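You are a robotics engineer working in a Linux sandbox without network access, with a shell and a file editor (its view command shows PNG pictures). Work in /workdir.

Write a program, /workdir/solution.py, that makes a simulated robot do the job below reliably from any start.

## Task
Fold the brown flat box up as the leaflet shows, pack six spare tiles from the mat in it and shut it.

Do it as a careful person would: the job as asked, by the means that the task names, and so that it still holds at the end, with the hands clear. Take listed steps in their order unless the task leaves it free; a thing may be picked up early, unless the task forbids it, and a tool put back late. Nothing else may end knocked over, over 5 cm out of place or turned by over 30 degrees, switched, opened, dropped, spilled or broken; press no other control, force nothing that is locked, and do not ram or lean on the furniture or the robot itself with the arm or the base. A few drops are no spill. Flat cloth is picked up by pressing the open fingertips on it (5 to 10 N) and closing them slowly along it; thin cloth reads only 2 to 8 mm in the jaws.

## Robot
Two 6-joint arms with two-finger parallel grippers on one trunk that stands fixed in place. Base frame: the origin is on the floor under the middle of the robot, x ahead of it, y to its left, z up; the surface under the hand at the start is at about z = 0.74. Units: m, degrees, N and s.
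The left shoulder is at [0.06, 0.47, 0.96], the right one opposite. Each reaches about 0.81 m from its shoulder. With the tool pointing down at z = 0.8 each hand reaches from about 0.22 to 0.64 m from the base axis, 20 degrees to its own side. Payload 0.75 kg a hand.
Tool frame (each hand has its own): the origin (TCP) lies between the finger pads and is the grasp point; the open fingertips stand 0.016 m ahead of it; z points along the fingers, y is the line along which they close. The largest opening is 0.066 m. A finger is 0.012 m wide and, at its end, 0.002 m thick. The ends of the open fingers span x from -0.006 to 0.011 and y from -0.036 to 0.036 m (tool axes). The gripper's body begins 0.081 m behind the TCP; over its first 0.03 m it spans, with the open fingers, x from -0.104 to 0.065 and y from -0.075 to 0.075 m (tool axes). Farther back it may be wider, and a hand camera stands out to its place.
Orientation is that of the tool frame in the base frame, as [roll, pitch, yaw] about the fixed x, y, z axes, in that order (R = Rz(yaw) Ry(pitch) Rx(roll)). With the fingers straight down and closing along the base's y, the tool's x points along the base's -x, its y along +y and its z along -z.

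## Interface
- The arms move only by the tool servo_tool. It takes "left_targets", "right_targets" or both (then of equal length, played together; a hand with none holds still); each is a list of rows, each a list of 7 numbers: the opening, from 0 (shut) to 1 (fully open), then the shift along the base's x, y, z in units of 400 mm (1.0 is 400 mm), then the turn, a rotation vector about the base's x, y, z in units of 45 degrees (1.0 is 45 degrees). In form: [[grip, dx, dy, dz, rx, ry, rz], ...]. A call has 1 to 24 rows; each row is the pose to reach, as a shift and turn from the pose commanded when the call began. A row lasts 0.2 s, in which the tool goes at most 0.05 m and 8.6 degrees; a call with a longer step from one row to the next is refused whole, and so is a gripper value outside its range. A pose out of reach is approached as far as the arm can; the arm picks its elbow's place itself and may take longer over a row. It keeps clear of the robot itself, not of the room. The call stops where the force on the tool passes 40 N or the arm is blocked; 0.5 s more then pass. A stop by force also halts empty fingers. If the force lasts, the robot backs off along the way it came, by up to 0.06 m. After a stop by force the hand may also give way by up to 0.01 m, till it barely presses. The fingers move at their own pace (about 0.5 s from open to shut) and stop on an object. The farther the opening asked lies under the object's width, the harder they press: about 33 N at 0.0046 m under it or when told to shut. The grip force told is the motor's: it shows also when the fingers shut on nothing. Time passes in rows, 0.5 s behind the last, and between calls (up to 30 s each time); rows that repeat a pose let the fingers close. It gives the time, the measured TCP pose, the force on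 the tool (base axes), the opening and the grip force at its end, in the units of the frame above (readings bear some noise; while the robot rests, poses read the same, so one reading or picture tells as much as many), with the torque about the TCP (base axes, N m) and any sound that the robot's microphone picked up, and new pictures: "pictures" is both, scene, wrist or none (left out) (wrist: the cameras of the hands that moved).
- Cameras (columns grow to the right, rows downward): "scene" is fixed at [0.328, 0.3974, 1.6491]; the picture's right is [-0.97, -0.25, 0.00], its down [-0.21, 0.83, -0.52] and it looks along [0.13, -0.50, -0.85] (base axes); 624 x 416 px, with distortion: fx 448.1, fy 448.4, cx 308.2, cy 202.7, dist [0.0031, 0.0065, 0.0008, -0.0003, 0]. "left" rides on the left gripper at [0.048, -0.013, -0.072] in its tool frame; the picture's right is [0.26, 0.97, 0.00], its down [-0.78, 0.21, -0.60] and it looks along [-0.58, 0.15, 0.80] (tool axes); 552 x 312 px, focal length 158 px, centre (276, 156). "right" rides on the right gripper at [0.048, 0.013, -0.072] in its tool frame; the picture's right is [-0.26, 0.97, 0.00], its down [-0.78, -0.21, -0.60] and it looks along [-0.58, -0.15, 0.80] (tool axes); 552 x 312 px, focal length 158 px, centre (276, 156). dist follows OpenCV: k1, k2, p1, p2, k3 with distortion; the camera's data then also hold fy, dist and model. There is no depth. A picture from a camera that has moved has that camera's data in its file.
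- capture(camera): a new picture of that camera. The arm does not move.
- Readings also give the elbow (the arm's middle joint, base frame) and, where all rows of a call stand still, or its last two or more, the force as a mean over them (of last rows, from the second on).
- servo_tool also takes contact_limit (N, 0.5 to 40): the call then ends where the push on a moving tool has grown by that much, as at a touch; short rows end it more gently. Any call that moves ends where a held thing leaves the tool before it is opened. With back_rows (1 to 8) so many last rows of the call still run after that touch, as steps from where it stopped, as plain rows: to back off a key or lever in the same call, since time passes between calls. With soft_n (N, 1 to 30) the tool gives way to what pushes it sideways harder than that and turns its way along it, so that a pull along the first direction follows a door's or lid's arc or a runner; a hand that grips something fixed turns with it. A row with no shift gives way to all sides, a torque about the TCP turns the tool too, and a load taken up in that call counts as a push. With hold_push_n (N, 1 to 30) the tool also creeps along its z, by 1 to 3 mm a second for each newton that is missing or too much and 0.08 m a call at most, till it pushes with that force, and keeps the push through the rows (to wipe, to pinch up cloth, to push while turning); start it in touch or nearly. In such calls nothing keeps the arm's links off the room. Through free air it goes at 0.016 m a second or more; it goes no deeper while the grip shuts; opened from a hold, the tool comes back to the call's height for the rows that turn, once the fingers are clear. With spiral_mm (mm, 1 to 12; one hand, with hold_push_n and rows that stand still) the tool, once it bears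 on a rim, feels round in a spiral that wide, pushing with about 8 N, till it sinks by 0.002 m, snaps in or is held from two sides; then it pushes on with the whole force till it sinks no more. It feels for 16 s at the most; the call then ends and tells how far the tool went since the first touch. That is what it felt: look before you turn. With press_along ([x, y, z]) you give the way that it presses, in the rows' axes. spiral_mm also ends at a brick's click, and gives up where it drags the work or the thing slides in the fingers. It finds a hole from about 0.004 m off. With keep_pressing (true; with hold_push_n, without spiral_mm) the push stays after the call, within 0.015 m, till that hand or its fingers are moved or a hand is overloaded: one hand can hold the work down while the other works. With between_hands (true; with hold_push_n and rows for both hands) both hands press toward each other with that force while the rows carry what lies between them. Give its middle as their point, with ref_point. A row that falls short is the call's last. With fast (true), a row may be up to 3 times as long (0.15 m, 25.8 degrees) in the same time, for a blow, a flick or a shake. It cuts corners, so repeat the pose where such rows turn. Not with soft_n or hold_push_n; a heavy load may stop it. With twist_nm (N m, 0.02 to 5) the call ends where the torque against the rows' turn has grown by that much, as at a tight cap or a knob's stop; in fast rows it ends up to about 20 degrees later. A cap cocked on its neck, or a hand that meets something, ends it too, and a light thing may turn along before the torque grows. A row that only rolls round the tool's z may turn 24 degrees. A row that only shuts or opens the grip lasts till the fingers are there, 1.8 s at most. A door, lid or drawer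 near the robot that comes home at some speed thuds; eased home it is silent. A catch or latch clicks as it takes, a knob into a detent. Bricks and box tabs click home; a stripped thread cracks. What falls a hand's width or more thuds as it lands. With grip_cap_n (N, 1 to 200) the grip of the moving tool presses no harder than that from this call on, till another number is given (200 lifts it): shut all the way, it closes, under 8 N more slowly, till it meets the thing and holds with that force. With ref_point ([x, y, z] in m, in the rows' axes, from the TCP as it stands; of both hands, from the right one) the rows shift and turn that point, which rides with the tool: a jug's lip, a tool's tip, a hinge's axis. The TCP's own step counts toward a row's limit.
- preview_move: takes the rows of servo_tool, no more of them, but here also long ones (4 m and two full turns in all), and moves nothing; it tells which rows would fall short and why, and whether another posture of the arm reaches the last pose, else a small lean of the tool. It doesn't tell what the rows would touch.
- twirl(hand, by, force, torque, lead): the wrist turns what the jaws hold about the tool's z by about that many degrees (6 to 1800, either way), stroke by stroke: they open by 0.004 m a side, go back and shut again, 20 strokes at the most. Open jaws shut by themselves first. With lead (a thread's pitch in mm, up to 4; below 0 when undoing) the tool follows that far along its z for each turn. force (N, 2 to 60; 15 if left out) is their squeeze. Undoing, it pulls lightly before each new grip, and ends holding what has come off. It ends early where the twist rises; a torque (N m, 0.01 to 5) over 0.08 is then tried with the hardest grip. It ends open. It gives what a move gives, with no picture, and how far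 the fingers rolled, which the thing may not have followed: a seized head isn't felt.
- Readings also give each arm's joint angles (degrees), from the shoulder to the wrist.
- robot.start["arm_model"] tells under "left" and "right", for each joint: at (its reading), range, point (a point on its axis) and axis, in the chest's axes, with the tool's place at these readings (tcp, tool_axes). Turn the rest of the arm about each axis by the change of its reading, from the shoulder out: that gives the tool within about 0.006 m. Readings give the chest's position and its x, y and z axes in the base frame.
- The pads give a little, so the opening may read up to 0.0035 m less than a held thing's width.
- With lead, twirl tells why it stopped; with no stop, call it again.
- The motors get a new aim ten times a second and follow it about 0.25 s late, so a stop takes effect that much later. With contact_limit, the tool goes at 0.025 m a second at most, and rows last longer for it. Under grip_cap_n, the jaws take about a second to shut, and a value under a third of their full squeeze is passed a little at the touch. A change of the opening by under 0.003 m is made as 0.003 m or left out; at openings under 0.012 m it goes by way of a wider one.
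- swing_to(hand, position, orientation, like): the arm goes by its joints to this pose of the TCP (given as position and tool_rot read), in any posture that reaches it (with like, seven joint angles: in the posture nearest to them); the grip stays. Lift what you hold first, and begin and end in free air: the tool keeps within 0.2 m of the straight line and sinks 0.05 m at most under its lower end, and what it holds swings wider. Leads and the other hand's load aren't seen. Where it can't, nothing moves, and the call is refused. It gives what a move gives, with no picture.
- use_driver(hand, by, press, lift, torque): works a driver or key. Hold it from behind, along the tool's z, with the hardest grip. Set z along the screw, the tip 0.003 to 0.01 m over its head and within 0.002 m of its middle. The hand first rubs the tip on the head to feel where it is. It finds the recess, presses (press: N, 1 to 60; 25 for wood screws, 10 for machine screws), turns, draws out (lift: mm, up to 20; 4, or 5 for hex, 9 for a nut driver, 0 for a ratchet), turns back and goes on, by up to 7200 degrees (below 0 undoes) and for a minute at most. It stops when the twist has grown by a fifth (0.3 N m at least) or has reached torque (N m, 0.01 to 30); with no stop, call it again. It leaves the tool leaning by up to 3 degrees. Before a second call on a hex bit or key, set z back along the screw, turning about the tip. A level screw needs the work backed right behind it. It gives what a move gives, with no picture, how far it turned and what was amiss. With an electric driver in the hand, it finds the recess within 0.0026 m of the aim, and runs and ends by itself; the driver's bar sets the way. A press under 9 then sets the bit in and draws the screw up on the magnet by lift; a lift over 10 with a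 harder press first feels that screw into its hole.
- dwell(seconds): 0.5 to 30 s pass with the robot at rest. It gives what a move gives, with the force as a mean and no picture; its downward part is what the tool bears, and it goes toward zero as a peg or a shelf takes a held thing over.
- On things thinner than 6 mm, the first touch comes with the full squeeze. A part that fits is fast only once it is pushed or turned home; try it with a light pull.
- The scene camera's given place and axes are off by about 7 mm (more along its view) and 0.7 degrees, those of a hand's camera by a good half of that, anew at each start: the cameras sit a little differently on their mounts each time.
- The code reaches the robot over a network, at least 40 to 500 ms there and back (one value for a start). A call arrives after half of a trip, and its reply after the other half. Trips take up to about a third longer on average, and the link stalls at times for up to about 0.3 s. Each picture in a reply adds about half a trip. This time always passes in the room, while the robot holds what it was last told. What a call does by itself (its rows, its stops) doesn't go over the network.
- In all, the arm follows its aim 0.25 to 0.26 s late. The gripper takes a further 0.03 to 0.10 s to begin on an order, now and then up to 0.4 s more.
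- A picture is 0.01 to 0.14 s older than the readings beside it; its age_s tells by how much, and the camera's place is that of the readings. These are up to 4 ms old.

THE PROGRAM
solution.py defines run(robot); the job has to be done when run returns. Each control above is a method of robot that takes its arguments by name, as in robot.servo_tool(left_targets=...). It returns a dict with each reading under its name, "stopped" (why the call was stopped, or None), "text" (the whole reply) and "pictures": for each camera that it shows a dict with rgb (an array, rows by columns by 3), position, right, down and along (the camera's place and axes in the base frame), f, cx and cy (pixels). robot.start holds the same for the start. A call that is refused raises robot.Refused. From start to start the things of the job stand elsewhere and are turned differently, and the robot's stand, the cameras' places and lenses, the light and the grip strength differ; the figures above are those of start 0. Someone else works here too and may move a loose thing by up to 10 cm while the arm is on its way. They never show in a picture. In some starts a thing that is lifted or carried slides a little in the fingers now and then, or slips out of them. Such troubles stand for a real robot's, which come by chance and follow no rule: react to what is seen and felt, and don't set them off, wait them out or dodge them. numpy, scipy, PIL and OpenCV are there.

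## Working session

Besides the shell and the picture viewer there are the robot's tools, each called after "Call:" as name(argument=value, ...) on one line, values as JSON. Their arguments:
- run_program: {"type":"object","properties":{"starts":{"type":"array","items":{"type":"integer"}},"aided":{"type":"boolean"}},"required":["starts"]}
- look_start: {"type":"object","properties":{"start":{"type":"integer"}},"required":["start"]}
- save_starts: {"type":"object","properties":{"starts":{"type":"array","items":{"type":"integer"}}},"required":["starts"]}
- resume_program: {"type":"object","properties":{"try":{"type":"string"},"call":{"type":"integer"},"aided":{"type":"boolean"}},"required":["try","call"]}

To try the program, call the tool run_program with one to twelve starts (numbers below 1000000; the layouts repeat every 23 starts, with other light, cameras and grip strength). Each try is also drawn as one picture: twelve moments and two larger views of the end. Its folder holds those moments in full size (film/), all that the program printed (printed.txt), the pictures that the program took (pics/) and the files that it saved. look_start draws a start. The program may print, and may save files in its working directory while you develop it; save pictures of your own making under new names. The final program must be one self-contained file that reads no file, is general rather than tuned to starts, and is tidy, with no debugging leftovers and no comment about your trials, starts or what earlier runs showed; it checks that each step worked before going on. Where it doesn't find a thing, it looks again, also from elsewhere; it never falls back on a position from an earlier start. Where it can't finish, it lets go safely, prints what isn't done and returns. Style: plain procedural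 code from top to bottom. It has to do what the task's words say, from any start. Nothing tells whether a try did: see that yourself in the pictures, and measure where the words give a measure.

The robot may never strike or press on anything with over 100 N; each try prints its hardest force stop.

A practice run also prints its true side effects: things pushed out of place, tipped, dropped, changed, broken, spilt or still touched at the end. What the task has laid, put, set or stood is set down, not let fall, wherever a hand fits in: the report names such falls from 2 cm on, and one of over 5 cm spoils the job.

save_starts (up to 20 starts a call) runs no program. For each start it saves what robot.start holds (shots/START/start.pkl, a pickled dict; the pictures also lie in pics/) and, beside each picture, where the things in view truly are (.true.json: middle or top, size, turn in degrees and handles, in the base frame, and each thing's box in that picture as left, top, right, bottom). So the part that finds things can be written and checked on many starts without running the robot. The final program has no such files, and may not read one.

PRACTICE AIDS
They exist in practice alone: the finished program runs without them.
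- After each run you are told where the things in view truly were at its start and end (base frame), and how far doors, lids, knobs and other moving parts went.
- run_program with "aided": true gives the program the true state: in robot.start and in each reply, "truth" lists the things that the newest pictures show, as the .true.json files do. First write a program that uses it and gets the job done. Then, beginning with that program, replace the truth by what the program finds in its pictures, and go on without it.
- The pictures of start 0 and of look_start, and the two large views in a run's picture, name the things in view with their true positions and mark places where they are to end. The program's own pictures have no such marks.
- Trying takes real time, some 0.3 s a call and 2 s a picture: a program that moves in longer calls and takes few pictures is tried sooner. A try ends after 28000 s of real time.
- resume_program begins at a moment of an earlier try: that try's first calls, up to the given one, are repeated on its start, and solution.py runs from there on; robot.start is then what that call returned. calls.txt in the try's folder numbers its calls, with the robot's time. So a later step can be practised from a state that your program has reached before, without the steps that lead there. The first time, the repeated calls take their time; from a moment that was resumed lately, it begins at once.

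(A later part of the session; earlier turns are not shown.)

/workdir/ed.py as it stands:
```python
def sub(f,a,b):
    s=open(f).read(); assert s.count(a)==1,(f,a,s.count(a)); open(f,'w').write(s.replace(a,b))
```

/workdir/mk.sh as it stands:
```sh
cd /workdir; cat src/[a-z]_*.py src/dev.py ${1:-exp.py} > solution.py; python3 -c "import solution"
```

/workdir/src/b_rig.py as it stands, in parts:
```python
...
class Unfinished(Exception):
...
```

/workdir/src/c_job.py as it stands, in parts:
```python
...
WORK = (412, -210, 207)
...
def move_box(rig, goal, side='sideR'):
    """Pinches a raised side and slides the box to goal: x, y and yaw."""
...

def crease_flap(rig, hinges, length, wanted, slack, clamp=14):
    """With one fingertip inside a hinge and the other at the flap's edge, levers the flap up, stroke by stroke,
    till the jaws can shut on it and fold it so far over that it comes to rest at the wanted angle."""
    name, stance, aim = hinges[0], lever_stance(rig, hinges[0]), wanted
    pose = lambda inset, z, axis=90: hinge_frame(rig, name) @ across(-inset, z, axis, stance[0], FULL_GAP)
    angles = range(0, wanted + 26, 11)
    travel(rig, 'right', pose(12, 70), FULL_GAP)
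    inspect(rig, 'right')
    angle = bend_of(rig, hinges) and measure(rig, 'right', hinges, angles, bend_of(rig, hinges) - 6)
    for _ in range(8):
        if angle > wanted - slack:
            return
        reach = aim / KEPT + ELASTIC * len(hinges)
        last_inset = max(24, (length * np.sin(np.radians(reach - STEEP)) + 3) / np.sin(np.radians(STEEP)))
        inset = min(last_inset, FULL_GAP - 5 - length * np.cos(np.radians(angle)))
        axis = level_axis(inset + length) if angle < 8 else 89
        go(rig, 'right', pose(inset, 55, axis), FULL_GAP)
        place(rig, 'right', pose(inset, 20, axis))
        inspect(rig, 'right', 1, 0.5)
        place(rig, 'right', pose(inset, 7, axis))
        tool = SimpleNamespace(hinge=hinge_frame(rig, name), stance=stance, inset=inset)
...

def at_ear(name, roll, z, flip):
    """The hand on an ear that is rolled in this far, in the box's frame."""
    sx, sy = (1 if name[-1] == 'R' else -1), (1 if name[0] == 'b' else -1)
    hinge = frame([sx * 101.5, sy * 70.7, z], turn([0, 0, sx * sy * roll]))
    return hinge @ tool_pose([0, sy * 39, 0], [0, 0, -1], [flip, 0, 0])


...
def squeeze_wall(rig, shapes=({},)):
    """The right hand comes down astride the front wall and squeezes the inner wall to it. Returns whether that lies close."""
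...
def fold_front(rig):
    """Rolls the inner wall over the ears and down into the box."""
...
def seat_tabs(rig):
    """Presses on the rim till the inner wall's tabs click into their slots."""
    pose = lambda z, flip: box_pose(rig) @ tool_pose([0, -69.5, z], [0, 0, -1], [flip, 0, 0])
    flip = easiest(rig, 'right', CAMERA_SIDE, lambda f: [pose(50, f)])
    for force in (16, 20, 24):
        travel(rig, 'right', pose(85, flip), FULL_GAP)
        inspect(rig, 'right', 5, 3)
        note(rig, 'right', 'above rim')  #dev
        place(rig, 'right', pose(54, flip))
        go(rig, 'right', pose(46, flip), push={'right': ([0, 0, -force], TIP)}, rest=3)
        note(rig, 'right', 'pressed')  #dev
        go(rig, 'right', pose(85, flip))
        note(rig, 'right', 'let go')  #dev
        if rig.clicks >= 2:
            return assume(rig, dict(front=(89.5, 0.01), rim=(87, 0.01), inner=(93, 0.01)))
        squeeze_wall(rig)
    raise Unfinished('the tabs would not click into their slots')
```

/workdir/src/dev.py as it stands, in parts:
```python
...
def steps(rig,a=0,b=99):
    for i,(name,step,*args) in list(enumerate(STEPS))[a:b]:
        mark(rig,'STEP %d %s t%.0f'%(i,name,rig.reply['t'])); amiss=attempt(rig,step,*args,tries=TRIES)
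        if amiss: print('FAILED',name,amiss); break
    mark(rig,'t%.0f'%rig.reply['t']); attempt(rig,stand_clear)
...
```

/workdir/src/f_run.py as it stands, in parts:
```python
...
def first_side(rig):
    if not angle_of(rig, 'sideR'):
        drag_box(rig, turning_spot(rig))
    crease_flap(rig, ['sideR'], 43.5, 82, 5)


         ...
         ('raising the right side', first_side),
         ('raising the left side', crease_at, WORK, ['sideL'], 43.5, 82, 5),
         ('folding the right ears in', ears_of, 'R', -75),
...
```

```bash
cd /workdir && cat src/e_lid.py; cat final.py; cat ed.py
```

```text
# ---------------------------------------------------------------- the lid
def at_back(xz, axis, flip=1):
    """The right hand behind the box, its fingertips at x, z from the back wall's hinge; in the box's frame."""
    return frame([0, 74, THICK / 2], turn([0, 0, 90])) @ across(*xz, axis, flip)


def at_tuck(back):
    return at_back(polar(21, 65 + back, polar(181.3, back)), 65 + 0.85 * back)


def lid_frame(rise):
    """Origin on the lid's hinge, y toward the back, z out of the lid, which stands so many degrees open."""
    return frame([0, 74, 43.3 + THICK / 2], turn([-rise, 0, 0]))


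def paddle(x, yz, axis, flip):
    """The open right hand behind the box, its left fingertip at x and at y, z from the back wall's hinge."""
    return tool_pose([x, 74 + yz[0], THICK / 2 + yz[1]], [0, *polar(-1, axis)], [flip, 0, 0], TIP - [0, flip * FULL_GAP / 2, 0])


def astride(rise, x, flip, tilt=22):
    """The open right hand with one fingertip on the lid and the other, at x, beside the right wing."""
    closing, back = turn([0, tilt, 0]) @ [1, 0, 0], turn([0, tilt, 0]) @ [0, *polar(1, 62 + rise)]
    return lid_frame(rise) @ tool_pose([x, -100, 3.4 + FULL_GAP * closing[2]], -back, flip * closing, TIP + [0, flip * FULL_GAP / 2, 0])


def at_wing(rise, angle):
    """The left hand's shut fingertips on the left wing as it stands at this angle."""
    out, deep = polar(22, angle - 6)
    back = np.array([-0.47, -0.7, 0.53])
    return tool_pose(apply(lid_frame(rise), [-96.9 - out, -98, -deep]), -back, np.cross(back, [0, 0, 1]))


def at_flap(y, z, gap):
    """The left hand in front of the box, its upper fingertip at y, z."""
    return frame(axes=turn([0, 0, -90])) @ across(-y, z, 61, -1, gap), gap


def on_lid(rise, inset, lift=0):
    """The left hand with its upper fingertip on the lid, this far from the flap, and the lower one before the flap."""
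    return at_flap(*apply(lid_frame(rise), [0, inset - 138, THICK / 2 + lift])[1:], 31)


AJAR = 54
LIFTED = 18
SIDE_GRIP = tool_pose([-101.5, -25, 26], turn([40, 0, 0]) @ [0, 0, -1], [1, 0, 0])


def hold_side(rig):
    """The left hand pinches the left side and holds the box down."""
    travel(rig, 'left', moved(box_pose(rig) @ SIDE_GRIP, [0, 0, 55]), 50)
    inspect(rig, 'left')
    place(rig, 'left', box_pose(rig) @ SIDE_GRIP)
    glide(rig, {'left': [(box_pose(rig) @ SIDE_GRIP, gap) for gap in (35, 20, 0)]}, rest=2, grip_cap_n=30)
    go(rig, 'left', true_pose(rig, 'left'), push={'left': ([0, 0, -9], TIP)}, rest=1)
    note(rig, 'left', 'held')  #dev
    if not pinching(rig, 'left'):
        raise Unfinished('the left hand missed the side')


def lid_lift(rig):
    """By about how many degrees the open lid's far edge is off the table."""
    return angle_of(rig, 'back') + 0.7 * angle_of(rig, 'lid')


def raise_back(rig):
    """The right hand lifts the lid by its flap till the back wall has its crease."""
    B = lambda: box_pose(rig)
    travel(rig, 'right', moved(B() @ at_tuck(0), [0, 0, 60]), FULL_GAP)
    inspect(rig, 'right')
    place(rig, 'right', B() @ at_tuck(0) @ frame([0, 0, -25]), 30)
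    place(rig, 'right', B() @ at_tuck(0))
    glide(rig, {'right': [(B() @ at_tuck(0), gap) for gap in (20, 10, 0)]}, rest=2, grip_cap_n=12)
    note(rig, 'right', 'pinch')  #dev
    glide(rig, {'right': [(B() @ at_tuck(back), 0) for back in range(10, 80, 11)]}, pace=(10, 4))
    look2(rig, ['left', 'right']); note(rig, 'right', 'lifted')  #dev
    glide(rig, {'right': [(B() @ at_tuck(back), gap) for back, gap in ((63, 0), (50, 0), (37, 0), (37, 20), (37, 40))]}, pace=(10, 4), rest=2)
    go(rig, 'right', B() @ at_tuck(37) @ frame([0, 0, -40]))
    inspect(rig, 'right', 3, 1, [{'back': (back, 5)} for back in (0, 20, 37)], lid=4, tuck=6)
    note(rig, 'right', 'rest')  #dev
    if lid_lift(rig) < LIFTED:
        raise Unfinished('the back wall would not rise')


def lean_lid(rig, flip):
    """The right hand gets under the lid and pushes it over till the wings hang just above the sides."""
    B, back = box_pose(rig), angle_of(rig, 'back')
    spots = [(polar(r, a), axis) for r, a, axis in ((250, back, 75), (218, back - 10, 55), (172, back - 6, 55), (165, 55, 55), (158, 70, 55), (155, 88, 55))]
    spots += [(polar(105, 177 - rise, (0, 43.3)), 62) for rise in (76, 65)]
    travel(rig, 'right', B @ paddle(70, *spots[0], flip), FULL_GAP)
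    poses = [paddle(70, *spot, flip) for spot in spots[1:]] + [astride(AJAR, 134, flip)]
    glide(rig, {'right': [(B @ T, FULL_GAP) for T in poses]}, pace=(9, 4))
    # A lid that has been folded before gives way before the back wall is upright.
    back, lid = (75, 54) if angle_of(rig, 'lid') > 25 else (89, 89 - AJAR)
    assume(rig, dict(back=(back, 2), lid=(lid, 3)))
    inspect(rig, 'right', 2, 1, tuck=4, wingR=5)
    look2(rig, ['left', 'right']); note(rig, 'right', 'leaned')  #dev


def tuck_wings(rig, flip):
    """Both hands press the wings in and lead them down between the sides. Each goes by where its own camera saw the box."""
    seen, extra = {'right': box_pose(rig)}, {hand: np.zeros(3) for hand in HANDS}
    go(rig, 'left', true_pose(rig, 'left'), 30, rest=3)
    go(rig, 'left', aimed_pose(rig, 'left') @ frame([0, 0, -60]))
    with suppress(Unfinished):
        inspect(rig, 'left', 5, 2)
    travel(rig, 'left', box_pose(rig) @ at_wing(AJAR + 2, 20), 0)
    inspect(rig, 'left', 2, 1, wingL=4)
    look2(rig, ['left', 'right']); note(rig, 'right', 'left off')  #dev
    seen['left'] = box_pose(rig)
    goals = lambda rise, angle, x: {'left': (seen['left'] @ at_wing(rise + 2, angle), 0), 'right': (seen['right'] @ astride(rise, x, flip), FULL_GAP)}
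    for key in ((AJAR, 55, 116), (AJAR, 75, 104), (AJAR, 92, 94), (47, 92, 94), (40, 92, 94)):
        insist(rig, goals(*key), extra, 3, 4)
        look2(rig, ['left', 'right']); note(rig, 'left', 'wings %d %d' % key[:2])  #dev
    low = goals(33, 92, 94)
    glide(rig, {hand: [(moved(T, extra[hand]), gap)] for hand, (T, gap) in low.items()}, pace=(4, 4))
    look2(rig, ['left', 'right']); note(rig, 'left', 'e33 %.1f' % (fingertip(rig, 'right')[2] - apply(low['right'][0], TIP)[2]))  #dev
    if fingertip(rig, 'right')[2] > apply(low['right'][0], TIP)[2] + 6.5:
        raise Unfinished('a wing of the lid rests on its side')
    glide(rig, {'left': [(seen['left'] @ moved(at_wing(35, 30), [-15, -10, 0]), 0)], 'right': [(seen['right'] @ astride(27, 104, flip, 18), FULL_GAP)]}, pace=(6, 4))
    go(rig, 'right', seen['right'] @ astride(19, 106, flip, 18), pace=(4, 4))
    assume(rig, dict(back=(90, 0.5), lid=(69, 3), wingL=(87, 0.01), wingR=(87, 0.01)))
    look2(rig, ['left', 'right']); note(rig, 'left', 'e19')  #dev


def tuck_flap(rig, flip):
    """The left hand takes over the lid, the right backs the box up; the left pushes the flap in and presses the lid home."""
    pose = lambda key: (box_pose(rig) @ key[0], key[1])
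    travel(rig, 'left', *pose(on_lid(20, -25, 40)))
    inspect(rig, 'left', 5, 2, tuck=4)
    B = box_pose(rig)
    place(rig, 'left', *pose(on_lid(20, 6, 16)))
    glide(rig, {'left': [pose(on_lid(20, inset)) for inset in (8, 14)]}, pace=(4, 4))
    look2(rig, ['left', 'right']); note(rig, 'left', 'left on')  #dev
    behind = lambda y, z: B @ paddle(-33, (y, z), 62, flip)
    aside = B @ astride(19, 112, flip, 18)
    glide(rig, {'right': [(T, FULL_GAP) for T in (aside, moved(aside, [0, 0, 25]), behind(40, 90), behind(28, 30))]})
    place(rig, 'right', behind(14, 30))
    go(rig, 'right', behind(4, 30), pace=(4, 4))
    look2(rig, ['left', 'right']); note(rig, 'right', 'backstop')  #dev
    extra = {'left': np.zeros(3)}
    for rise, inset in ((20, 23), (15, 25), (10.5, 25)):
        insist(rig, {'left': pose(on_lid(rise, inset))}, extra, 2)
        look2(rig, ['left', 'right']); note(rig, 'left', 'e%d' % rise)  #dev
    glide(rig, {'left': [pose(at_flap(*key)) for key in ((-51, 69, 31), (-51, 62, 46))]}, pace=(4, 4))
    look2(rig, ['left', 'right']); note(rig, 'left', 'shifted')  #dev
    with suppress(Unfinished):
        go(rig, 'left', *pose(at_flap(-51, 46, 46)), pace=(4, 4), push={'left': ([0, 0, -6], TIP)}, rest=2)
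    look2(rig, ['left', 'right']); note(rig, 'left', 'pressed')  #dev
    go(rig, 'left', *pose(at_flap(-53, 62, 46)), pace=(3, 4))
    go(rig, 'left', *pose(at_flap(-75, 120, 46)))
    look2(rig, ['left', 'right']); note(rig, 'left', 'released')  #dev
    glide(rig, {'right': [(behind(30, 32), FULL_GAP), (behind(50, 100), FULL_GAP)]})
    look2(rig, ['left', 'right']); note(rig, 'left', 'clear')  #dev


def press_lid(rig):
    """Presses on the lid just behind its flap."""
    pose = lambda z, flip: box_pose(rig) @ tool_pose([0, -50, z], [0, 0, -1], [flip, 0, 0])
    flip = easiest(rig, 'right', CAMERA_SIDE, lambda f: [pose(50, f)])
    travel(rig, 'right', pose(100, flip), FULL_GAP)
    go(rig, 'right', pose(46, flip), pace=(4, 4), push={'right': ([0, 0, -7], TIP)}, rest=3)
    go(rig, 'right', pose(100, flip), pace=(6, 4))


# The shapes in which the back wall and the lid may come to rest.
LID_RESTS = ([dict(back=(back, 4), lid=(lid, 4), tuck=(70, 6), wingL=(60, 6), wingR=(60, 6)) for back, lid in ((0, 0), (20, 0), (38, 0), (47, 20), (47, 42), (65, 50))]
             + [dict(back=(90, 1), lid=(lid, 4), tuck=(70, 5), wingL=(88, 0.01), wingR=(88, 0.01)) for lid in (62, 76)]
             + [dict(back=(90, 0.5), lid=(89, 3), tuck=(88, 0.01), wingL=(88, 0.01), wingR=(88, 0.01))])


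def see_lid(rig):
    """Looks at the box from the front. Returns the lid's angle if the back wall stands upright, else 0."""
    x, y = box_pose(rig)[:2, 3]
    travel(rig, 'right', frame([max(x - 135, 225), y, 885], DOWN), FULL_GAP)
    inspect(rig, 'right', 6, 3, LID_RESTS, 0.56, ('back', 'lid', 'tuck', 'wingL', 'wingR'))
    print([(round(float(m),1),round(s[SLOT['back']]),round(s[SLOT['lid']]),f and round(f[1],2)) for m,s,f in DEBUG]); note(rig, 'right', 'lid seen %.0f %.0f' % (angle_of(rig, 'back'), angle_of(rig, 'lid')))  #dev
    return angle_of(rig, 'lid') if angle_of(rig, 'back') > 84 else 0


def lower_lid(rig):
    """Brings the open lid down so far that its wings are between the sides."""
    move_box(rig, (358, -166, 222))
    hold_side(rig)
    rig.shapes = LID_RESTS
    if lid_lift(rig) < LIFTED:
        raise_back(rig)
    lean_lid(rig, -1)
    tuck_wings(rig, -1)


def shut_lid(rig):
    """Goes on from wherever the lid rests, till a look shows that it stays shut."""
    for _ in range(5):
        park(rig, 'left')
        lid = see_lid(rig) if rig.shapes == LID_RESTS else 0
        if lid > 77:
            press_lid(rig)
            if see_lid(rig) > 83:
                return
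            continue
        if lid > 55:
            travel(rig, 'right', box_pose(rig) @ astride(45, 106, -1, 18), FULL_GAP)
            glide(rig, {'right': [(box_pose(rig) @ astride(rise, 106, -1, 18), FULL_GAP) for rise in (32, 19)]}, pace=(5, 4))
            believe(rig, 'lid', 69, 3)
        else:
            lower_lid(rig)
            SABOTAGE2(rig)  #dev
        tuck_flap(rig, -1)
    raise Unfinished('the lid would not stay shut')
"""Builds the final solution.py from src/ (dev only)."""
import ast,glob,io,re,tokenize,builtins,symtable,sys
W=120
src=''.join(open(f).read() for f in sorted(glob.glob('src/[a-f]_*.py')))
src=''.join(l for l in src.splitlines(True) if '#dev' not in l)
src=re.sub(r'\n{4,}','\n\n\n',src).rstrip()+'\n'
plain=src
COST={',':0,'for':-3,'if':-1,'else':1,'or':1,'and':2,'|':3,'&':3,'+':4,'-':4,'<':4,'>':4,'*':8,'/':8,'@':8}
def breaks(src):
    """per line: (column, cost, column of the open bracket's content or None, line of that bracket)"""
    out={}; stack=[]; prev=None; lam=[]
    T=[t for t in tokenize.generate_tokens(io.StringIO(src).readline) if t.type not in (tokenize.NL,tokenize.COMMENT)]
    for t in T:
        if stack and prev.end[0]==t.start[0] and t.start[1]>prev.end[1]:
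            c=None
            if prev.string==',' and t.string not in ')]}': c=0
            elif t.string in COST and t.string!=',' and (prev.type in (tokenize.NAME,tokenize.NUMBER,tokenize.STRING) or prev.string in ')]}') and prev.string not in ('in','if','else','and','or','not','return'): c=COST[t.string]
            if c is not None and not (stack[-1][2] and prev.string==','): out.setdefault(t.start[0],[]).append((t.start[1],c+7*len(stack)+(25 if stack[-1][3] else 0),stack[-1][:2]))
        if t.type==tokenize.OP and t.string in '([{': stack.append([t.start[0],t.end[1],False,t.string=='[' and (prev.type==tokenize.NAME and prev.string not in ('in','return','else','c_','r_') or prev.string in ')]') and prev.end==t.start])
        elif t.type==tokenize.OP and t.string in ')]}': stack.pop()
        elif stack and t.string in ('for','lambda'): stack[-1][2]=True
        elif stack and t.string in ('in',':'): stack[-1][2]=False
        prev=t
    return out
def layouts(line,no,cands,lines):
    import itertools
    best=None; base=len(line)-len(line.lstrip())
    for k in (1,2,3):
        for combo in itertools.combinations(cands,k):
            parts=[]; shifts=[(0,0)]; start=0; indent=None; ok=True; cost=14*k
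            for col,c,(bl,bc) in combo:
                parts.append((' '*indent if indent is not None else '')+line[start:col].rstrip())
                indent=bc+([s for at,s in shifts if at<bc] or [0])[-1] if bl==no else bc
                shifts.append((col,indent-col)); start=col; cost+=c+max(0,indent-60)*.3
            parts.append(' '*indent+line[start:])
            if max(map(len,parts))>W: continue
            cost+=sum(max(0,14-len(p.strip())) for p in parts)*.4+(W-len(parts[0]))*.02
            if best is None or cost<best[0]: best=cost,parts
    return best
def parenthesized(src,no):
    for s in ast.walk(ast.parse(src)):
        v=getattr(s,'test',None) if isinstance(s,(ast.If,ast.While)) else s.value if isinstance(s,(ast.Assign,ast.Return,ast.AugAssign)) else None
        if isinstance(v,ast.Lambda): v=v.body
        if v is not None and v.lineno==v.end_lineno==no and isinstance(v,(ast.BinOp,ast.BoolOp,ast.IfExp,ast.Compare,ast.Tuple)):
            L=src.split('\n'); l=L[no-1]; L[no-1]=l[:v.col_offset]+'('+l[v.col_offset:v.end_col_offset]+')'+l[v.end_col_offset:]
            return '\n'.join(L)
def untupled(src,no):
    for s in ast.walk(ast.parse(src)):
        if isinstance(s,ast.Assign) and s.lineno==s.end_lineno==no and isinstance(s.targets[0],ast.Tuple) and isinstance(s.value,ast.Tuple) and len(s.targets[0].elts)==len(s.value.elts):
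            names=[{ast.unparse(n) for n in ast.walk(t) if isinstance(n,(ast.Name,ast.Attribute)) and isinstance(n.ctx,ast.Store)} for t in s.targets[0].elts]
            used=[{ast.unparse(n) for n in ast.walk(v) if isinstance(n,(ast.Name,ast.Attribute))} for v in s.value.elts]
            if any(names[i]&used[j] for j in range(len(used)) for i in range(j)): continue
            L=src.split('\n'); L[no-1:no]=[' '*s.col_offset+ast.get_source_segment(src,t)+' = '+ast.get_source_segment(src,v) for t,v in zip(s.targets[0].elts,s.value.elts)]
            return '\n'.join(L)
for no in range(src.count('\n'),0,-1):
    if len(src.split('\n')[no-1])>W: src=untupled(src,no) or src
import textwrap
def redoc(m):
    text=m.group(0)
    if max(map(len,text.split('\n')))<=W: return text
    flat=' '.join(text.split())
    for cut in sorted((x.end() for x in re.finditer(r'[.;:] ',flat)),key=lambda i:(flat[i-2]!='.',abs(i-len(flat)/2))):
        if max(cut,len(flat)-cut)+4<=W and min(cut,len(flat)-cut)>18: return '    '+flat[:cut].rstrip()+'\n    '+flat[cut:]
    return textwrap.fill(flat,W-12,initial_indent='    ',subsequent_indent='    ')
src=re.sub(r'(?ms)^    """.*?"""$',redoc,src)
plain=src; no=1; left=[]
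while no<=src.count('\n'):
    L=src.split('\n'); line=L[no-1]
    if len(line)>W:
        options=[]
        for extra,s in ((0,src),(3,parenthesized(src,no))):
            if s:
                b=layouts(s.split('\n')[no-1],no,breaks(s).get(no,[]),L)
                if b: options.append((b[0]+extra,b[1]))
        if options: L[no-1:no]=min(options)[1]; src='\n'.join(L)
        else: left.append(line)
    no+=1
assert ast.dump(ast.parse(src))==ast.dump(ast.parse(plain))
for l in left: print('LONG',len(l),l)
top=symtable.symtable(src,'s','exec'); known={s.get_name() for s in top.get_symbols() if s.is_assigned() or s.is_imported()}|set(dir(builtins))
def walk(t):
    for s in t.get_symbols():
        if s.is_global() and s.is_referenced() and s.get_name() not in known: print('UNDEFINED',t.get_name(),s.get_name())
    for c in t.get_children(): walk(c)
walk(top)
open(sys.argv[1] if len(sys.argv)>1 else 'solution.py','w').write(src); print(src.count('\n'),'lines')
def sub(f,a,b):
    s=open(f).read(); assert s.count(a)==1,(f,a,s.count(a)); open(f,'w').write(s.replace(a,b))
```

```bash
cd /workdir && cp -r src src_bak_099 && python3 - <<'EOF'
from ed import sub
f='src/c_job.py'
sub(f,'''def crease_flap(rig, hinges, length, wanted, slack, clamp=14):
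    """With one fingertip inside a hinge and the other at the flap's edge, levers the flap up, stroke by stroke,
    till the jaws can shut on it and fold it so far over that it comes to rest at the wanted angle."""''',
'''def crease_flap(rig, hinges, length, wanted, slack, clamp=14, folds=0):
    """With one fingertip inside a hinge and the other at the flap's edge, levers the flap up, stroke by stroke,
    till the jaws can shut on it and fold it so far over that it comes to rest at the wanted angle.
    It is folded over at least so many times."""''')
sub(f,'''    for _ in range(8):
        if angle > wanted - slack:
            return
        reach''','''    for _ in range(9):
        folds -= int(angle > wanted - 14)
        if angle > wanted - slack and folds <= 0:
            return
        reach''')
sub(f,'''def at_ear(name''','''def crease_side(rig, name):
    """Folded over twice, a side stands so near upright that the inner wall later passes over its ear."""
    crease_flap(rig, [name], 43.5, 82, 5, folds=2)


def at_ear(name''')
sub(f,'''        squeeze_wall(rig)
    raise Unfinished('the tabs''','''        if not squeeze_wall(rig):
            fold_front(rig)
    raise Unfinished('the tabs''')
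f='src/f_run.py'
sub(f,'''    crease_flap(rig, ['sideR'], 43.5, 82, 5)
''','''    crease_side(rig, 'sideR')


def second_side(rig):
    move_box(rig, WORK)
    crease_side(rig, 'sideL')
''')
sub(f,"""crease_at, WORK, ['sideL'], 43.5, 82, 5),""","second_side),")
EOF
cat > exp.py <<'EOF'
def experiment(rig):
    steps(rig)
EOF
sh mk.sh
```

```text
(no output)
```

Call:
run_program(starts=[220,113,400,401,402,403,404,405,406,407,408,409], aided=true)

```text
start 220: the program ran to its end; ended at 1786 s after 1140 calls; force stops 0; side effects: none; picture: runs/100_start220/film.png
truly, at the start (base frame, m): brown flat box middle [0.328, -0.102, 0.741], turned -62.0 degrees; spare tile middle [0.367, 0.269, 0.757], turned 7.0 degrees; brown flat box inside top [0.33, -0.101, 0.743], turned -62.0 degrees; spare tile middle [0.283, 0.269, 0.757], turned 2.0 degrees; spare tile middle [0.366, 0.184, 0.757], turned -6.0 degrees; spare tile middle [0.283, 0.354, 0.757], turned -3.0 degrees; spare tile middle [0.282, 0.184, 0.757], turned 4.0 degrees; spare tile middle [0.367, 0.354, 0.757], turned -5.0 degrees; brown flat box left side middle [0.27, 0.007, 0.741], turned to 0.0 degrees (shut 90.0, open 0.0); brown flat box left back ear middle [0.354, 0.051, 0.741], turned to 0.0 degrees (shut 90.0, open 0.0); brown flat box left front ear middle [0.184, -0.039, 0.741], turned to -0.0 degrees (shut 90.0, open 0.0); mat middle [0.325, 0.269, 0.744], turned 0.0 degrees; brown flat box back wall middle [0.413, -0.057, 0.741], turned to -0.0 degrees (shut 90.0, open 0.0); brown flat box front wall middle [0.243, -0.147, 0.741], turned to -0.0 degrees (shut 90.0, open 0.0); brown flat box wall top middle [0.221, -0.159, 0.741], turned to -0.0 degrees (shut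 90.0, open 0.0); brown flat box inner wall middle [0.2, -0.17, 0.741], turned to 0.0 degrees (shut 90.0, open 0.0)
truly, at the end (base frame, m): brown flat box inside top [0.345, -0.164, 0.743], turned -146.0 degrees; mat middle [0.325, 0.267, 0.744], turned 0.0 degrees; brown flat box right lid wing middle [0.264, -0.22, 0.765], turned to 87.5 degrees (shut 90.0, open 0.0); brown flat box right side middle [0.259, -0.219, 0.763], turned to 89.4 degrees (shut 90.0, open 0.0); brown flat box back wall middle [0.385, -0.224, 0.763], turned to 89.9 degrees (shut 90.0, open 0.0); brown flat box lid middle [0.347, -0.167, 0.781], turned to 92.8 degrees (shut 90.0, open 0.0); brown flat box wall top middle [0.304, -0.104, 0.784], turned to 91.4 degrees (shut 90.0, open 0.0); brown flat box lid flap middle [0.308, -0.11, 0.761], turned to 87.3 degrees (shut 90.0, open 0.0); brown flat box inner wall middle [0.306, -0.107, 0.763], turned to 87.7 degrees (shut 90.0, open 0.0); brown flat box front wall middle [0.302, -0.101, 0.763], turned to 89.3 degrees (shut 90.0, open 0.0); brown flat box left side middle [0.428, -0.106, 0.763], turned to 89.8 degrees (shut 90.0, open 0.0); orange work t-shirt middle [0.511, -0.667, 0.783], its own corners (two of the hem, then the upper outer ends) [[0.52, -0.762, 0.743], [0.494, -0.658, 0.742], [0.642, -0.748, 0.752], [0.453, -0.737, 0.741]], the middle of its top edge [0.544, -0.558, 0.745], 12% lying open
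truly, parts that move: brown flat box left side turns from 90 (shut) to 0 (open) degrees: 0 at the start, 0 to 139 on the way, 89.8 at the end; brown flat box left back ear turns from 90 (shut) to 0 (open) degrees: 0 at the start, -7.4 to 156 on the way, 89.5 at the end; brown flat box left front ear turns from 90 (shut) to 0 (open) degrees: -0 at the start, -7.4 to 155 on the way, 89.5 at the end; brown flat box back wall turns from 90 (shut) to 0 (open) degrees: -0 at the start, -0.6 to 90.6 on the way, 89.9 at the end; brown flat box front wall turns from 90 (shut) to 0 (open) degrees: -0 at the start, -0.7 to 91.9 on the way, 89.3 at the end; brown flat box wall top turns from 90 (shut) to 0 (open) degrees: -0 at the start, -0.2 to 106.3 on the way, 91.4 at the end; brown flat box inner wall turns from 90 (shut) to 0 (open) degrees: 0 at the start, -4.6 to 108.6 on the way, 87.7 at the end; brown flat box left lid wing turns from 90 (shut) to 0 (open) degrees: 0 at the start, 0 to 132.6 on the way, 87.5 at the end

start 113: the program ran to its end; ended at 1714 s after 1106 calls; force stops 1, the hardest at 40 N; side effects: none; picture: runs/100_start113/film.png
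truly, at the start (base frame, m): brown flat box middle [0.443, -0.14, 0.741], turned 166.0 degrees; spare tile middle [0.372, 0.229, 0.757], turned 79.0 degrees; brown flat box inside top [0.443, -0.142, 0.743], turned 166.0 degrees; spare tile middle [0.541, 0.212, 0.757], turned 78.0 degrees; spare tile middle [0.363, 0.146, 0.757], turned 81.0 degrees; spare tile middle [0.448, 0.137, 0.757], turned 86.0 degrees; spare tile middle [0.532, 0.128, 0.757], turned 88.0 degrees; spare tile middle [0.456, 0.22, 0.757], turned 91.0 degrees; brown flat box right front ear middle [0.347, -0.015, 0.741], turned to -0.0 degrees (shut 90.0, open 0.0); brown flat box right side middle [0.323, -0.11, 0.741], turned to 0.0 degrees (shut 90.0, open 0.0); brown flat box front wall middle [0.466, -0.047, 0.741], turned to -0.0 degrees (shut 90.0, open 0.0); brown flat box wall top middle [0.472, -0.023, 0.741], turned to -0.0 degrees (shut 90.0, open 0.0); brown flat box right back ear middle [0.301, -0.202, 0.741], turned to 0.0 degrees (shut 90.0, open 0.0); brown flat box inner wall middle [0.478, 0.001, 0.741], turned to 0.0 degrees (shut 90.0, open 0.0); brown flat box back wall middle [0.42, -0.233, 0.741], turned to -0.0 degrees (shut 90.0, open 0.0); mat middle [0.452, 0.179, 0.744], turned 84.0 degrees
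truly, at the end (base frame, m): brown flat box inside top [0.342, -0.165, 0.743], turned -144.0 degrees; brown flat box right lid wing middle [0.264, -0.224, 0.765], turned to 87.5 degrees (shut 90.0, open 0.0); brown flat box right side middle [0.259, -0.224, 0.763], turned to 89.4 degrees (shut 90.0, open 0.0); brown flat box back wall middle [0.385, -0.223, 0.763], turned to 90.2 degrees (shut 90.0, open 0.0); mat middle [0.452, 0.179, 0.744], turned 84.0 degrees; brown flat box lid middle [0.344, -0.168, 0.781], turned to 92.5 degrees (shut 90.0, open 0.0); brown flat box wall top middle [0.299, -0.106, 0.784], turned to 91.3 degrees (shut 90.0, open 0.0); brown flat box lid flap middle [0.303, -0.112, 0.761], turned to 87.7 degrees (shut 90.0, open 0.0); brown flat box inner wall middle [0.301, -0.109, 0.763], turned to 87.8 degrees (shut 90.0, open 0.0); brown flat box front wall middle [0.297, -0.104, 0.763], turned to 89.3 degrees (shut 90.0, open 0.0); brown flat box left side middle [0.423, -0.103, 0.763], turned to 89.4 degrees (shut 90.0, open 0.0); orange work t-shirt middle [0.562, -0.719, 0.784], its own corners (two of the hem, then the upper outer ends) [[0.57, -0.812, 0.743], [0.544, -0.708, 0.742], [0.691, -0.799, 0.752], [0.503, -0.787, 0.741]], the middle of its top edge [0.594, -0.608, 0.745], 12% lying open
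truly, parts that move: brown flat box right front ear turns from 90 (shut) to 0 (open) degrees: -0 at the start, -15.3 to 158.1 on the way, 89.5 at the end; brown flat box right side turns from 90 (shut) to 0 (open) degrees: 0 at the start, 0 to 141.8 on the way, 89.4 at the end; brown flat box front wall turns from 90 (shut) to 0 (open) degrees: -0 at the start, -2.3 to 90 on the way, 89.3 at the end; brown flat box wall top turns from 90 (shut) to 0 (open) degrees: -0 at the start, -0.2 to 108.3 on the way, 91.3 at the end; brown flat box right back ear turns from 90 (shut) to 0 (open) degrees: 0 at the start, -15.3 to 158.3 on the way, 89.7 at the end; brown flat box inner wall turns from 90 (shut) to 0 (open) degrees: 0 at the start, -3.3 to 108.2 on the way, 87.8 at the end; brown flat box back wall turns from 90 (shut) to 0 (open) degrees: -0 at the start, -0.5 to 90.6 on the way, 90.2 at the end; brown flat box lid turns from 90 (shut) to 0 (open) degrees: 0 at the start, -0.1 to 92.5 on the way, 92.5 at the end

start 400: the program ran to its end; ended at 1948 s after 1080 calls; force stops 0; side effects: none; picture: runs/100_start400/film.png
truly, at the start (base frame, m): brown flat box middle [0.426, -0.253, 0.741], turned 145.0 degrees; spare tile middle [0.383, 0.163, 0.757], turned -45.0 degrees; brown flat box inside top [0.425, -0.255, 0.743], turned 145.0 degrees; spare tile middle [0.441, 0.101, 0.757], turned -40.0 degrees; spare tile middle [0.321, 0.104, 0.757], turned -43.0 degrees; spare tile middle [0.503, 0.16, 0.757], turned -52.0 degrees; spare tile middle [0.445, 0.221, 0.757], turned -50.0 degrees; spare tile middle [0.379, 0.043, 0.757], turned -53.0 degrees; mat middle [0.412, 0.132, 0.744], turned -47.0 degrees; brown flat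 box right side middle [0.325, -0.183, 0.741], turned to 0.0 degrees (shut 90.0, open 0.0); brown flat box right front ear middle [0.381, -0.103, 0.741], turned to -0.0 degrees (shut 90.0, open 0.0); brown flat box right back ear middle [0.271, -0.262, 0.741], turned to 0.0 degrees (shut 90.0, open 0.0); brown flat box front wall middle [0.481, -0.175, 0.741], turned to -0.0 degrees (shut 90.0, open 0.0); brown flat box wall top middle [0.495, -0.154, 0.741], turned to -0.0 degrees (shut 90.0, open 0.0); brown flat box back wall middle [0.372, -0.332, 0.741], turned to -0.0 degrees (shut 90.0, open 0.0); brown flat box inner wall middle [0.509, -0.134, 0.741], turned to 0.0 degrees (shut 90.0, open 0.0)
truly, at the end (base frame, m): brown flat box inside top [0.353, -0.169, 0.743], turned -138.0 degrees; brown flat box right lid wing middle [0.281, -0.235, 0.765], turned to 87.5 degrees (shut 90.0, open 0.0); brown flat box right side middle [0.276, -0.235, 0.763], turned to 89.5 degrees (shut 90.0, open 0.0); brown flat box back wall middle [0.401, -0.223, 0.763], turned to 89.4 degrees (shut 90.0, open 0.0); brown flat box lid middle [0.355, -0.171, 0.781], turned to 93.3 degrees (shut 90.0, open 0.0); mat middle [0.412, 0.132, 0.744], turned -47.0 degrees; brown flat box wall top middle [0.304, -0.114, 0.784], turned to 92.9 degrees (shut 90.0, open 0.0); brown flat box lid flap middle [0.309, -0.12, 0.761], turned to 86.7 degrees (shut 90.0, open 0.0); brown flat box inner wall middle [0.307, -0.117, 0.763], turned to 86.1 degrees (shut 90.0, open 0.0); brown flat box front wall middle [0.302, -0.112, 0.763], turned to 89.3 degrees (shut 90.0, open 0.0); brown flat box left side middle [0.427, -0.1, 0.763], turned to 89.8 degrees (shut 90.0, open 0.0)
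truly, parts that move: brown flat box right side turns from 90 (shut) to 0 (open) degrees: 0 at the start, 0 to 140.3 on the way, 89.5 at the end; brown flat box right front ear turns from 90 (shut) to 0 (open) degrees: -0 at the start, -11.8 to 158.6 on the way, 89.5 at the end; brown flat box right back ear turns from 90 (shut) to 0 (open) degrees: 0 at the start, -11.8 to 158.3 on the way, 89.5 at the end; brown flat box front wall turns from 90 (shut) to 0 (open) degrees: -0 at the start, -1.6 to 91 on the way, 89.3 at the end; brown flat box wall top turns from 90 (shut) to 0 (open) degrees: -0 at the start, -0.1 to 107 on the way, 92.9 at the end; brown flat box back wall turns from 90 (shut) to 0 (open) degrees: -0 at the start, -0.6 to 90.6 on the way, 89.4 at the end; brown flat box inner wall turns from 90 (shut) to 0 (open) degrees: 0 at the start, -5.3 to 108.2 on the way, 86.1 at the end; brown flat box lid turns from 90 (shut) to 0 (open) degrees: 0 at the start, 0 to 93.3 on the way, 93.3 at the end

start 401: the program ran to its end; ended at 2210 s after 1161 calls; force stops 0; side effects: none; picture: runs/100_start401/film.png
truly, at the start (base frame, m): brown flat box middle [0.47, -0.132, 0.741], turned 179.0 degrees; spare tile middle [0.404, 0.101, 0.757], turned -165.0 degrees; brown flat box inside top [0.47, -0.134, 0.743], turned 179.0 degrees; spare tile middle [0.375, 0.18, 0.757], turned -153.0 degrees; spare tile middle [0.424, 0.289, 0.757], turned -156.0 degrees; spare tile middle [0.453, 0.209, 0.757], turned -158.0 degrees; spare tile middle [0.483, 0.13, 0.757], turned -163.0 degrees; spare tile middle [0.345, 0.26, 0.757], turned -166.0 degrees; mat middle [0.414, 0.195, 0.744], turned -160.0 degrees; brown flat box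 right front ear middle [0.348, -0.033, 0.741], turned to -0.0 degrees (shut 90.0, open 0.0); brown flat box right side middle [0.347, -0.131, 0.741], turned to 0.0 degrees (shut 90.0, open 0.0); brown flat box front wall middle [0.471, -0.037, 0.741], turned to -0.0 degrees (shut 90.0, open 0.0); brown flat box wall top middle [0.472, -0.012, 0.741], turned to -0.0 degrees (shut 90.0, open 0.0); brown flat box right back ear middle [0.346, -0.226, 0.741], turned to 0.0 degrees (shut 90.0, open 0.0); brown flat box inner wall middle [0.472, 0.013, 0.741], turned to 0.0 degrees (shut 90.0, open 0.0); brown flat box back wall middle [0.469, -0.228, 0.741], turned to -0.0 degrees (shut 90.0, open 0.0)
truly, at the end (base frame, m): brown flat box inside top [0.329, -0.167, 0.743], turned -141.0 degrees; brown flat box right lid wing middle [0.254, -0.23, 0.765], turned to 87.5 degrees (shut 90.0, open 0.0); brown flat box right side middle [0.249, -0.23, 0.763], turned to 89.9 degrees (shut 90.0, open 0.0); brown flat box back wall middle [0.375, -0.224, 0.763], turned to 89.6 degrees (shut 90.0, open 0.0); mat middle [0.414, 0.195, 0.744], turned -160.0 degrees; brown flat box lid middle [0.331, -0.17, 0.781], turned to 93.2 degrees (shut 90.0, open 0.0); brown flat box wall top middle [0.283, -0.111, 0.784], turned to 93.8 degrees (shut 90.0, open 0.0); brown flat box lid flap middle [0.288, -0.117, 0.761], turned to 86.9 degrees (shut 90.0, open 0.0); brown flat box inner wall middle [0.285, -0.114, 0.763], turned to 85.2 degrees (shut 90.0, open 0.0); brown flat box front wall middle [0.281, -0.108, 0.763], turned to 89.3 degrees (shut 90.0, open 0.0); brown flat box left side middle [0.407, -0.102, 0.763], turned to 89.6 degrees (shut 90.0, open 0.0); orange work t-shirt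 middle [0.562, -0.719, 0.784], its own corners (two of the hem, then the upper outer ends) [[0.57, -0.812, 0.743], [0.544, -0.708, 0.742], [0.691, -0.799, 0.752], [0.503, -0.787, 0.741]], the middle of its top edge [0.594, -0.608, 0.745], 12% lying open
truly, parts that move: brown flat box right front ear turns from 90 (shut) to 0 (open) degrees: -0 at the start, -16 to 158 on the way, 89.5 at the end; brown flat box right side turns from 90 (shut) to 0 (open) degrees: 0 at the start, 0 to 141.9 on the way, 89.9 at the end; brown flat box front wall turns from 90 (shut) to 0 (open) degrees: -0 at the start, -1.3 to 89.8 on the way, 89.3 at the end; brown flat box wall top turns from 90 (shut) to 0 (open) degrees: -0 at the start, -0.2 to 110.8 on the way, 93.8 at the end; brown flat box right back ear turns from 90 (shut) to 0 (open) degrees: 0 at the start, -16 to 159.5 on the way, 89.5 at the end; brown flat box inner wall turns from 90 (shut) to 0 (open) degrees: 0 at the start, -4.3 to 107.6 on the way, 85.2 at the end; brown flat box back wall turns from 90 (shut) to 0 (open) degrees: -0 at the start, -0.4 to 90.6 on the way, 89.6 at the end; brown flat box right lid wing turns from 90 (shut) to 0 (open) degrees: 0 at the start, 0 to 136.8 on the way, 87.5 at the end

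start 402: the program ran to its end; ended at 2145 s after 1085 calls; force stops 0; side effects: none; picture: runs/100_start402/film.png
truly, at the start (base frame, m): brown flat box middle [0.465, -0.266, 0.741], turned -123.0 degrees; spare tile middle [0.468, 0.177, 0.757], turned -39.0 degrees; brown flat box inside top [0.466, -0.267, 0.743], turned -123.0 degrees; spare tile middle [0.421, 0.107, 0.757], turned -27.0 degrees; spare tile middle [0.374, 0.036, 0.757], turned -40.0 degrees; spare tile middle [0.304, 0.083, 0.757], turned -30.0 degrees; spare tile middle [0.399, 0.224, 0.757], turned -37.0 degrees; spare tile middle [0.351, 0.153, 0.757], turned -32.0 degrees; brown flat box inner wall middle [0.343, -0.188, 0.741], turned to 0.0 degrees (shut 90.0, open 0.0); brown flat box wall top middle [0.363, -0.201, 0.741], turned to -0.0 degrees (shut 90.0, open 0.0); brown flat box front wall middle [0.384, -0.215, 0.741], turned to -0.0 degrees (shut 90.0, open 0.0); brown flat box left front ear middle [0.449, -0.11, 0.741], turned to -0.0 degrees (shut 90.0, open 0.0); brown flat box right front ear middle [0.316, -0.317, 0.741], turned to -0.0 degrees (shut 90.0, open 0.0); brown flat box left side middle [0.531, -0.163, 0.741], turned to 0.0 degrees (shut 90.0, open 0.0); mat middle [0.386, 0.13, 0.744], turned -34.0 degrees; brown flat box right side middle [0.398, -0.37, 0.741], turned to 0.0 degrees (shut 90.0, open 0.0)
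truly, at the end (base frame, m): brown flat box inside top [0.349, -0.178, 0.743], turned -140.0 degrees; brown flat box right lid wing middle [0.276, -0.242, 0.765], turned to 87.5 degrees (shut 90.0, open 0.0); brown flat box right side middle [0.27, -0.243, 0.763], turned to 89.4 degrees (shut 90.0, open 0.0); brown flat box back wall middle [0.396, -0.233, 0.763], turned to 89.6 degrees (shut 90.0, open 0.0); brown flat box lid middle [0.351, -0.181, 0.781], turned to 93.2 degrees (shut 90.0, open 0.0); mat middle [0.386, 0.13, 0.744], turned -34.0 degrees; brown flat box wall top middle [0.302, -0.122, 0.784], turned to 92.3 degrees (shut 90.0, open 0.0); brown flat box lid flap middle [0.307, -0.128, 0.761], turned to 86.9 degrees (shut 90.0, open 0.0); brown flat box inner wall middle [0.304, -0.125, 0.763], turned to 86.8 degrees (shut 90.0, open 0.0); brown flat box front wall middle [0.3, -0.12, 0.763], turned to 89.3 degrees (shut 90.0, open 0.0); brown flat box left side middle [0.425, -0.111, 0.763], turned to 89.4 degrees (shut 90.0, open 0.0)
truly, parts that move: brown flat box inner wall turns from 90 (shut) to 0 (open) degrees: 0 at the start, -4.7 to 108.8 on the way, 86.8 at the end; brown flat box wall top turns from 90 (shut) to 0 (open) degrees: -0 at the start, -0.1 to 106.9 on the way, 92.3 at the end; brown flat box front wall turns from 90 (shut) to 0 (open) degrees: -0 at the start, -1.9 to 91.9 on the way, 89.3 at the end; brown flat box left front ear turns from 90 (shut) to 0 (open) degrees: -0 at the start, -9.3 to 156.5 on the way, 89.5 at the end; brown flat box right front ear turns from 90 (shut) to 0 (open) degrees: -0 at the start, -12.8 to 157.9 on the way, 89.5 at the end; brown flat box left side turns from 90 (shut) to 0 (open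) degrees: 0 at the start, 0 to 140.8 on the way, 89.4 at the end; brown flat box right side turns from 90 (shut) to 0 (open) degrees: 0 at the start, 0 to 141 on the way, 89.4 at the end; brown flat box right back ear turns from 90 (shut) to 0 (open) degrees: 0 at the start, -12.8 to 158.7 on the way, 89.5 at the end

start 403: the program ran to its end; ended at 1586 s after 1045 calls; force stops 0; side effects: none; picture: runs/100_start403/film.png
truly, at the start (base frame, m): brown flat box middle [0.406, -0.203, 0.741], turned -130.0 degrees; spare tile middle [0.325, 0.159, 0.757], turned -80.0 degrees; brown flat box inside top [0.408, -0.204, 0.743], turned -130.0 degrees; spare tile middle [0.494, 0.175, 0.757], turned -87.0 degrees; spare tile middle [0.333, 0.075, 0.757], turned -90.0 degrees; spare tile middle [0.418, 0.083, 0.757], turned -77.0 degrees; spare tile middle [0.41, 0.167, 0.757], turned -82.0 degrees; spare tile middle [0.502, 0.092, 0.757], turned -89.0 degrees; mat middle [0.414, 0.125, 0.744], turned -84.0 degrees; brown flat box wall top middle [0.314, -0.125, 0.741], turned to -0.0 degrees (shut 90.0, open 0.0); brown flat box front wall middle [0.333, -0.141, 0.741], turned to -0.0 degrees (shut 90.0, open 0.0); brown flat box inner wall middle [0.295, -0.11, 0.741], turned to 0.0 degrees (shut 90.0, open 0.0); brown flat box left front ear middle [0.41, -0.046, 0.741], turned to -0.0 degrees (shut 90.0, open 0.0); brown flat box right front ear middle [0.252, -0.234, 0.741], turned to -0.0 degrees (shut 90.0, open 0.0); brown flat box left side middle [0.485, -0.109, 0.741], turned to 0.0 degrees (shut 90.0, open 0.0); brown flat box right side middle [0.327, -0.297, 0.741], turned to 0.0 degrees (shut 90.0, open 0.0)
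truly, at the end (base frame, m): brown flat box inside top [0.348, -0.166, 0.743], turned -141.0 degrees; brown flat box right lid wing middle [0.273, -0.229, 0.765], turned to 87.4 degrees (shut 90.0, open 0.0); brown flat box right side middle [0.268, -0.229, 0.763], turned to 89.4 degrees (shut 90.0, open 0.0); brown flat box back wall middle [0.393, -0.223, 0.763], turned to 89.8 degrees (shut 90.0, open 0.0); mat middle [0.414, 0.125, 0.744], turned -84.0 degrees; brown flat box lid middle [0.35, -0.169, 0.781], turned to 92.9 degrees (shut 90.0, open 0.0); brown flat box wall top middle [0.302, -0.11, 0.784], turned to 91.0 degrees (shut 90.0, open 0.0); brown flat box lid flap middle [0.307, -0.116, 0.761], turned to 87.2 degrees (shut 90.0, open 0.0); brown flat box inner wall middle [0.305, -0.113, 0.763], turned to 88.1 degrees (shut 90.0, open 0.0); brown flat box front wall middle [0.3, -0.107, 0.763], turned to 89.3 degrees (shut 90.0, open 0.0); brown flat box left side middle [0.426, -0.101, 0.763], turned to 89.4 degrees (shut 90.0, open 0.0)
truly, parts that move: brown flat box wall top turns from 90 (shut) to 0 (open) degrees: -0 at the start, -0.2 to 106.2 on the way, 91 at the end; brown flat box front wall turns from 90 (shut) to 0 (open) degrees: -0 at the start, -1.7 to 91.5 on the way, 89.3 at the end; brown flat box inner wall turns from 90 (shut) to 0 (open) degrees: 0 at the start, -5 to 107.9 on the way, 88.1 at the end; brown flat box left front ear turns from 90 (shut) to 0 (open) degrees: -0 at the start, -10.1 to 156.7 on the way, 89.5 at the end; brown flat box right front ear turns from 90 (shut) to 0 (open) degrees: -0 at the start, -16.5 to 158.6 on the way, 89.5 at the end; brown flat box left side turns from 90 (shut) to 0 (open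) degrees: 0 at the start, 0 to 139.2 on the way, 89.4 at the end; brown flat box right side turns from 90 (shut) to 0 (open) degrees: 0 at the start, 0 to 142.4 on the way, 89.4 at the end; brown flat box right back ear turns from 90 (shut) to 0 (open) degrees: 0 at the start, -16.4 to 158.2 on the way, 89.5 at the end

start 404: the program ran to its end; ended at 1895 s after 1104 calls; force stops 0; side effects: none; picture: runs/100_start404/film.png
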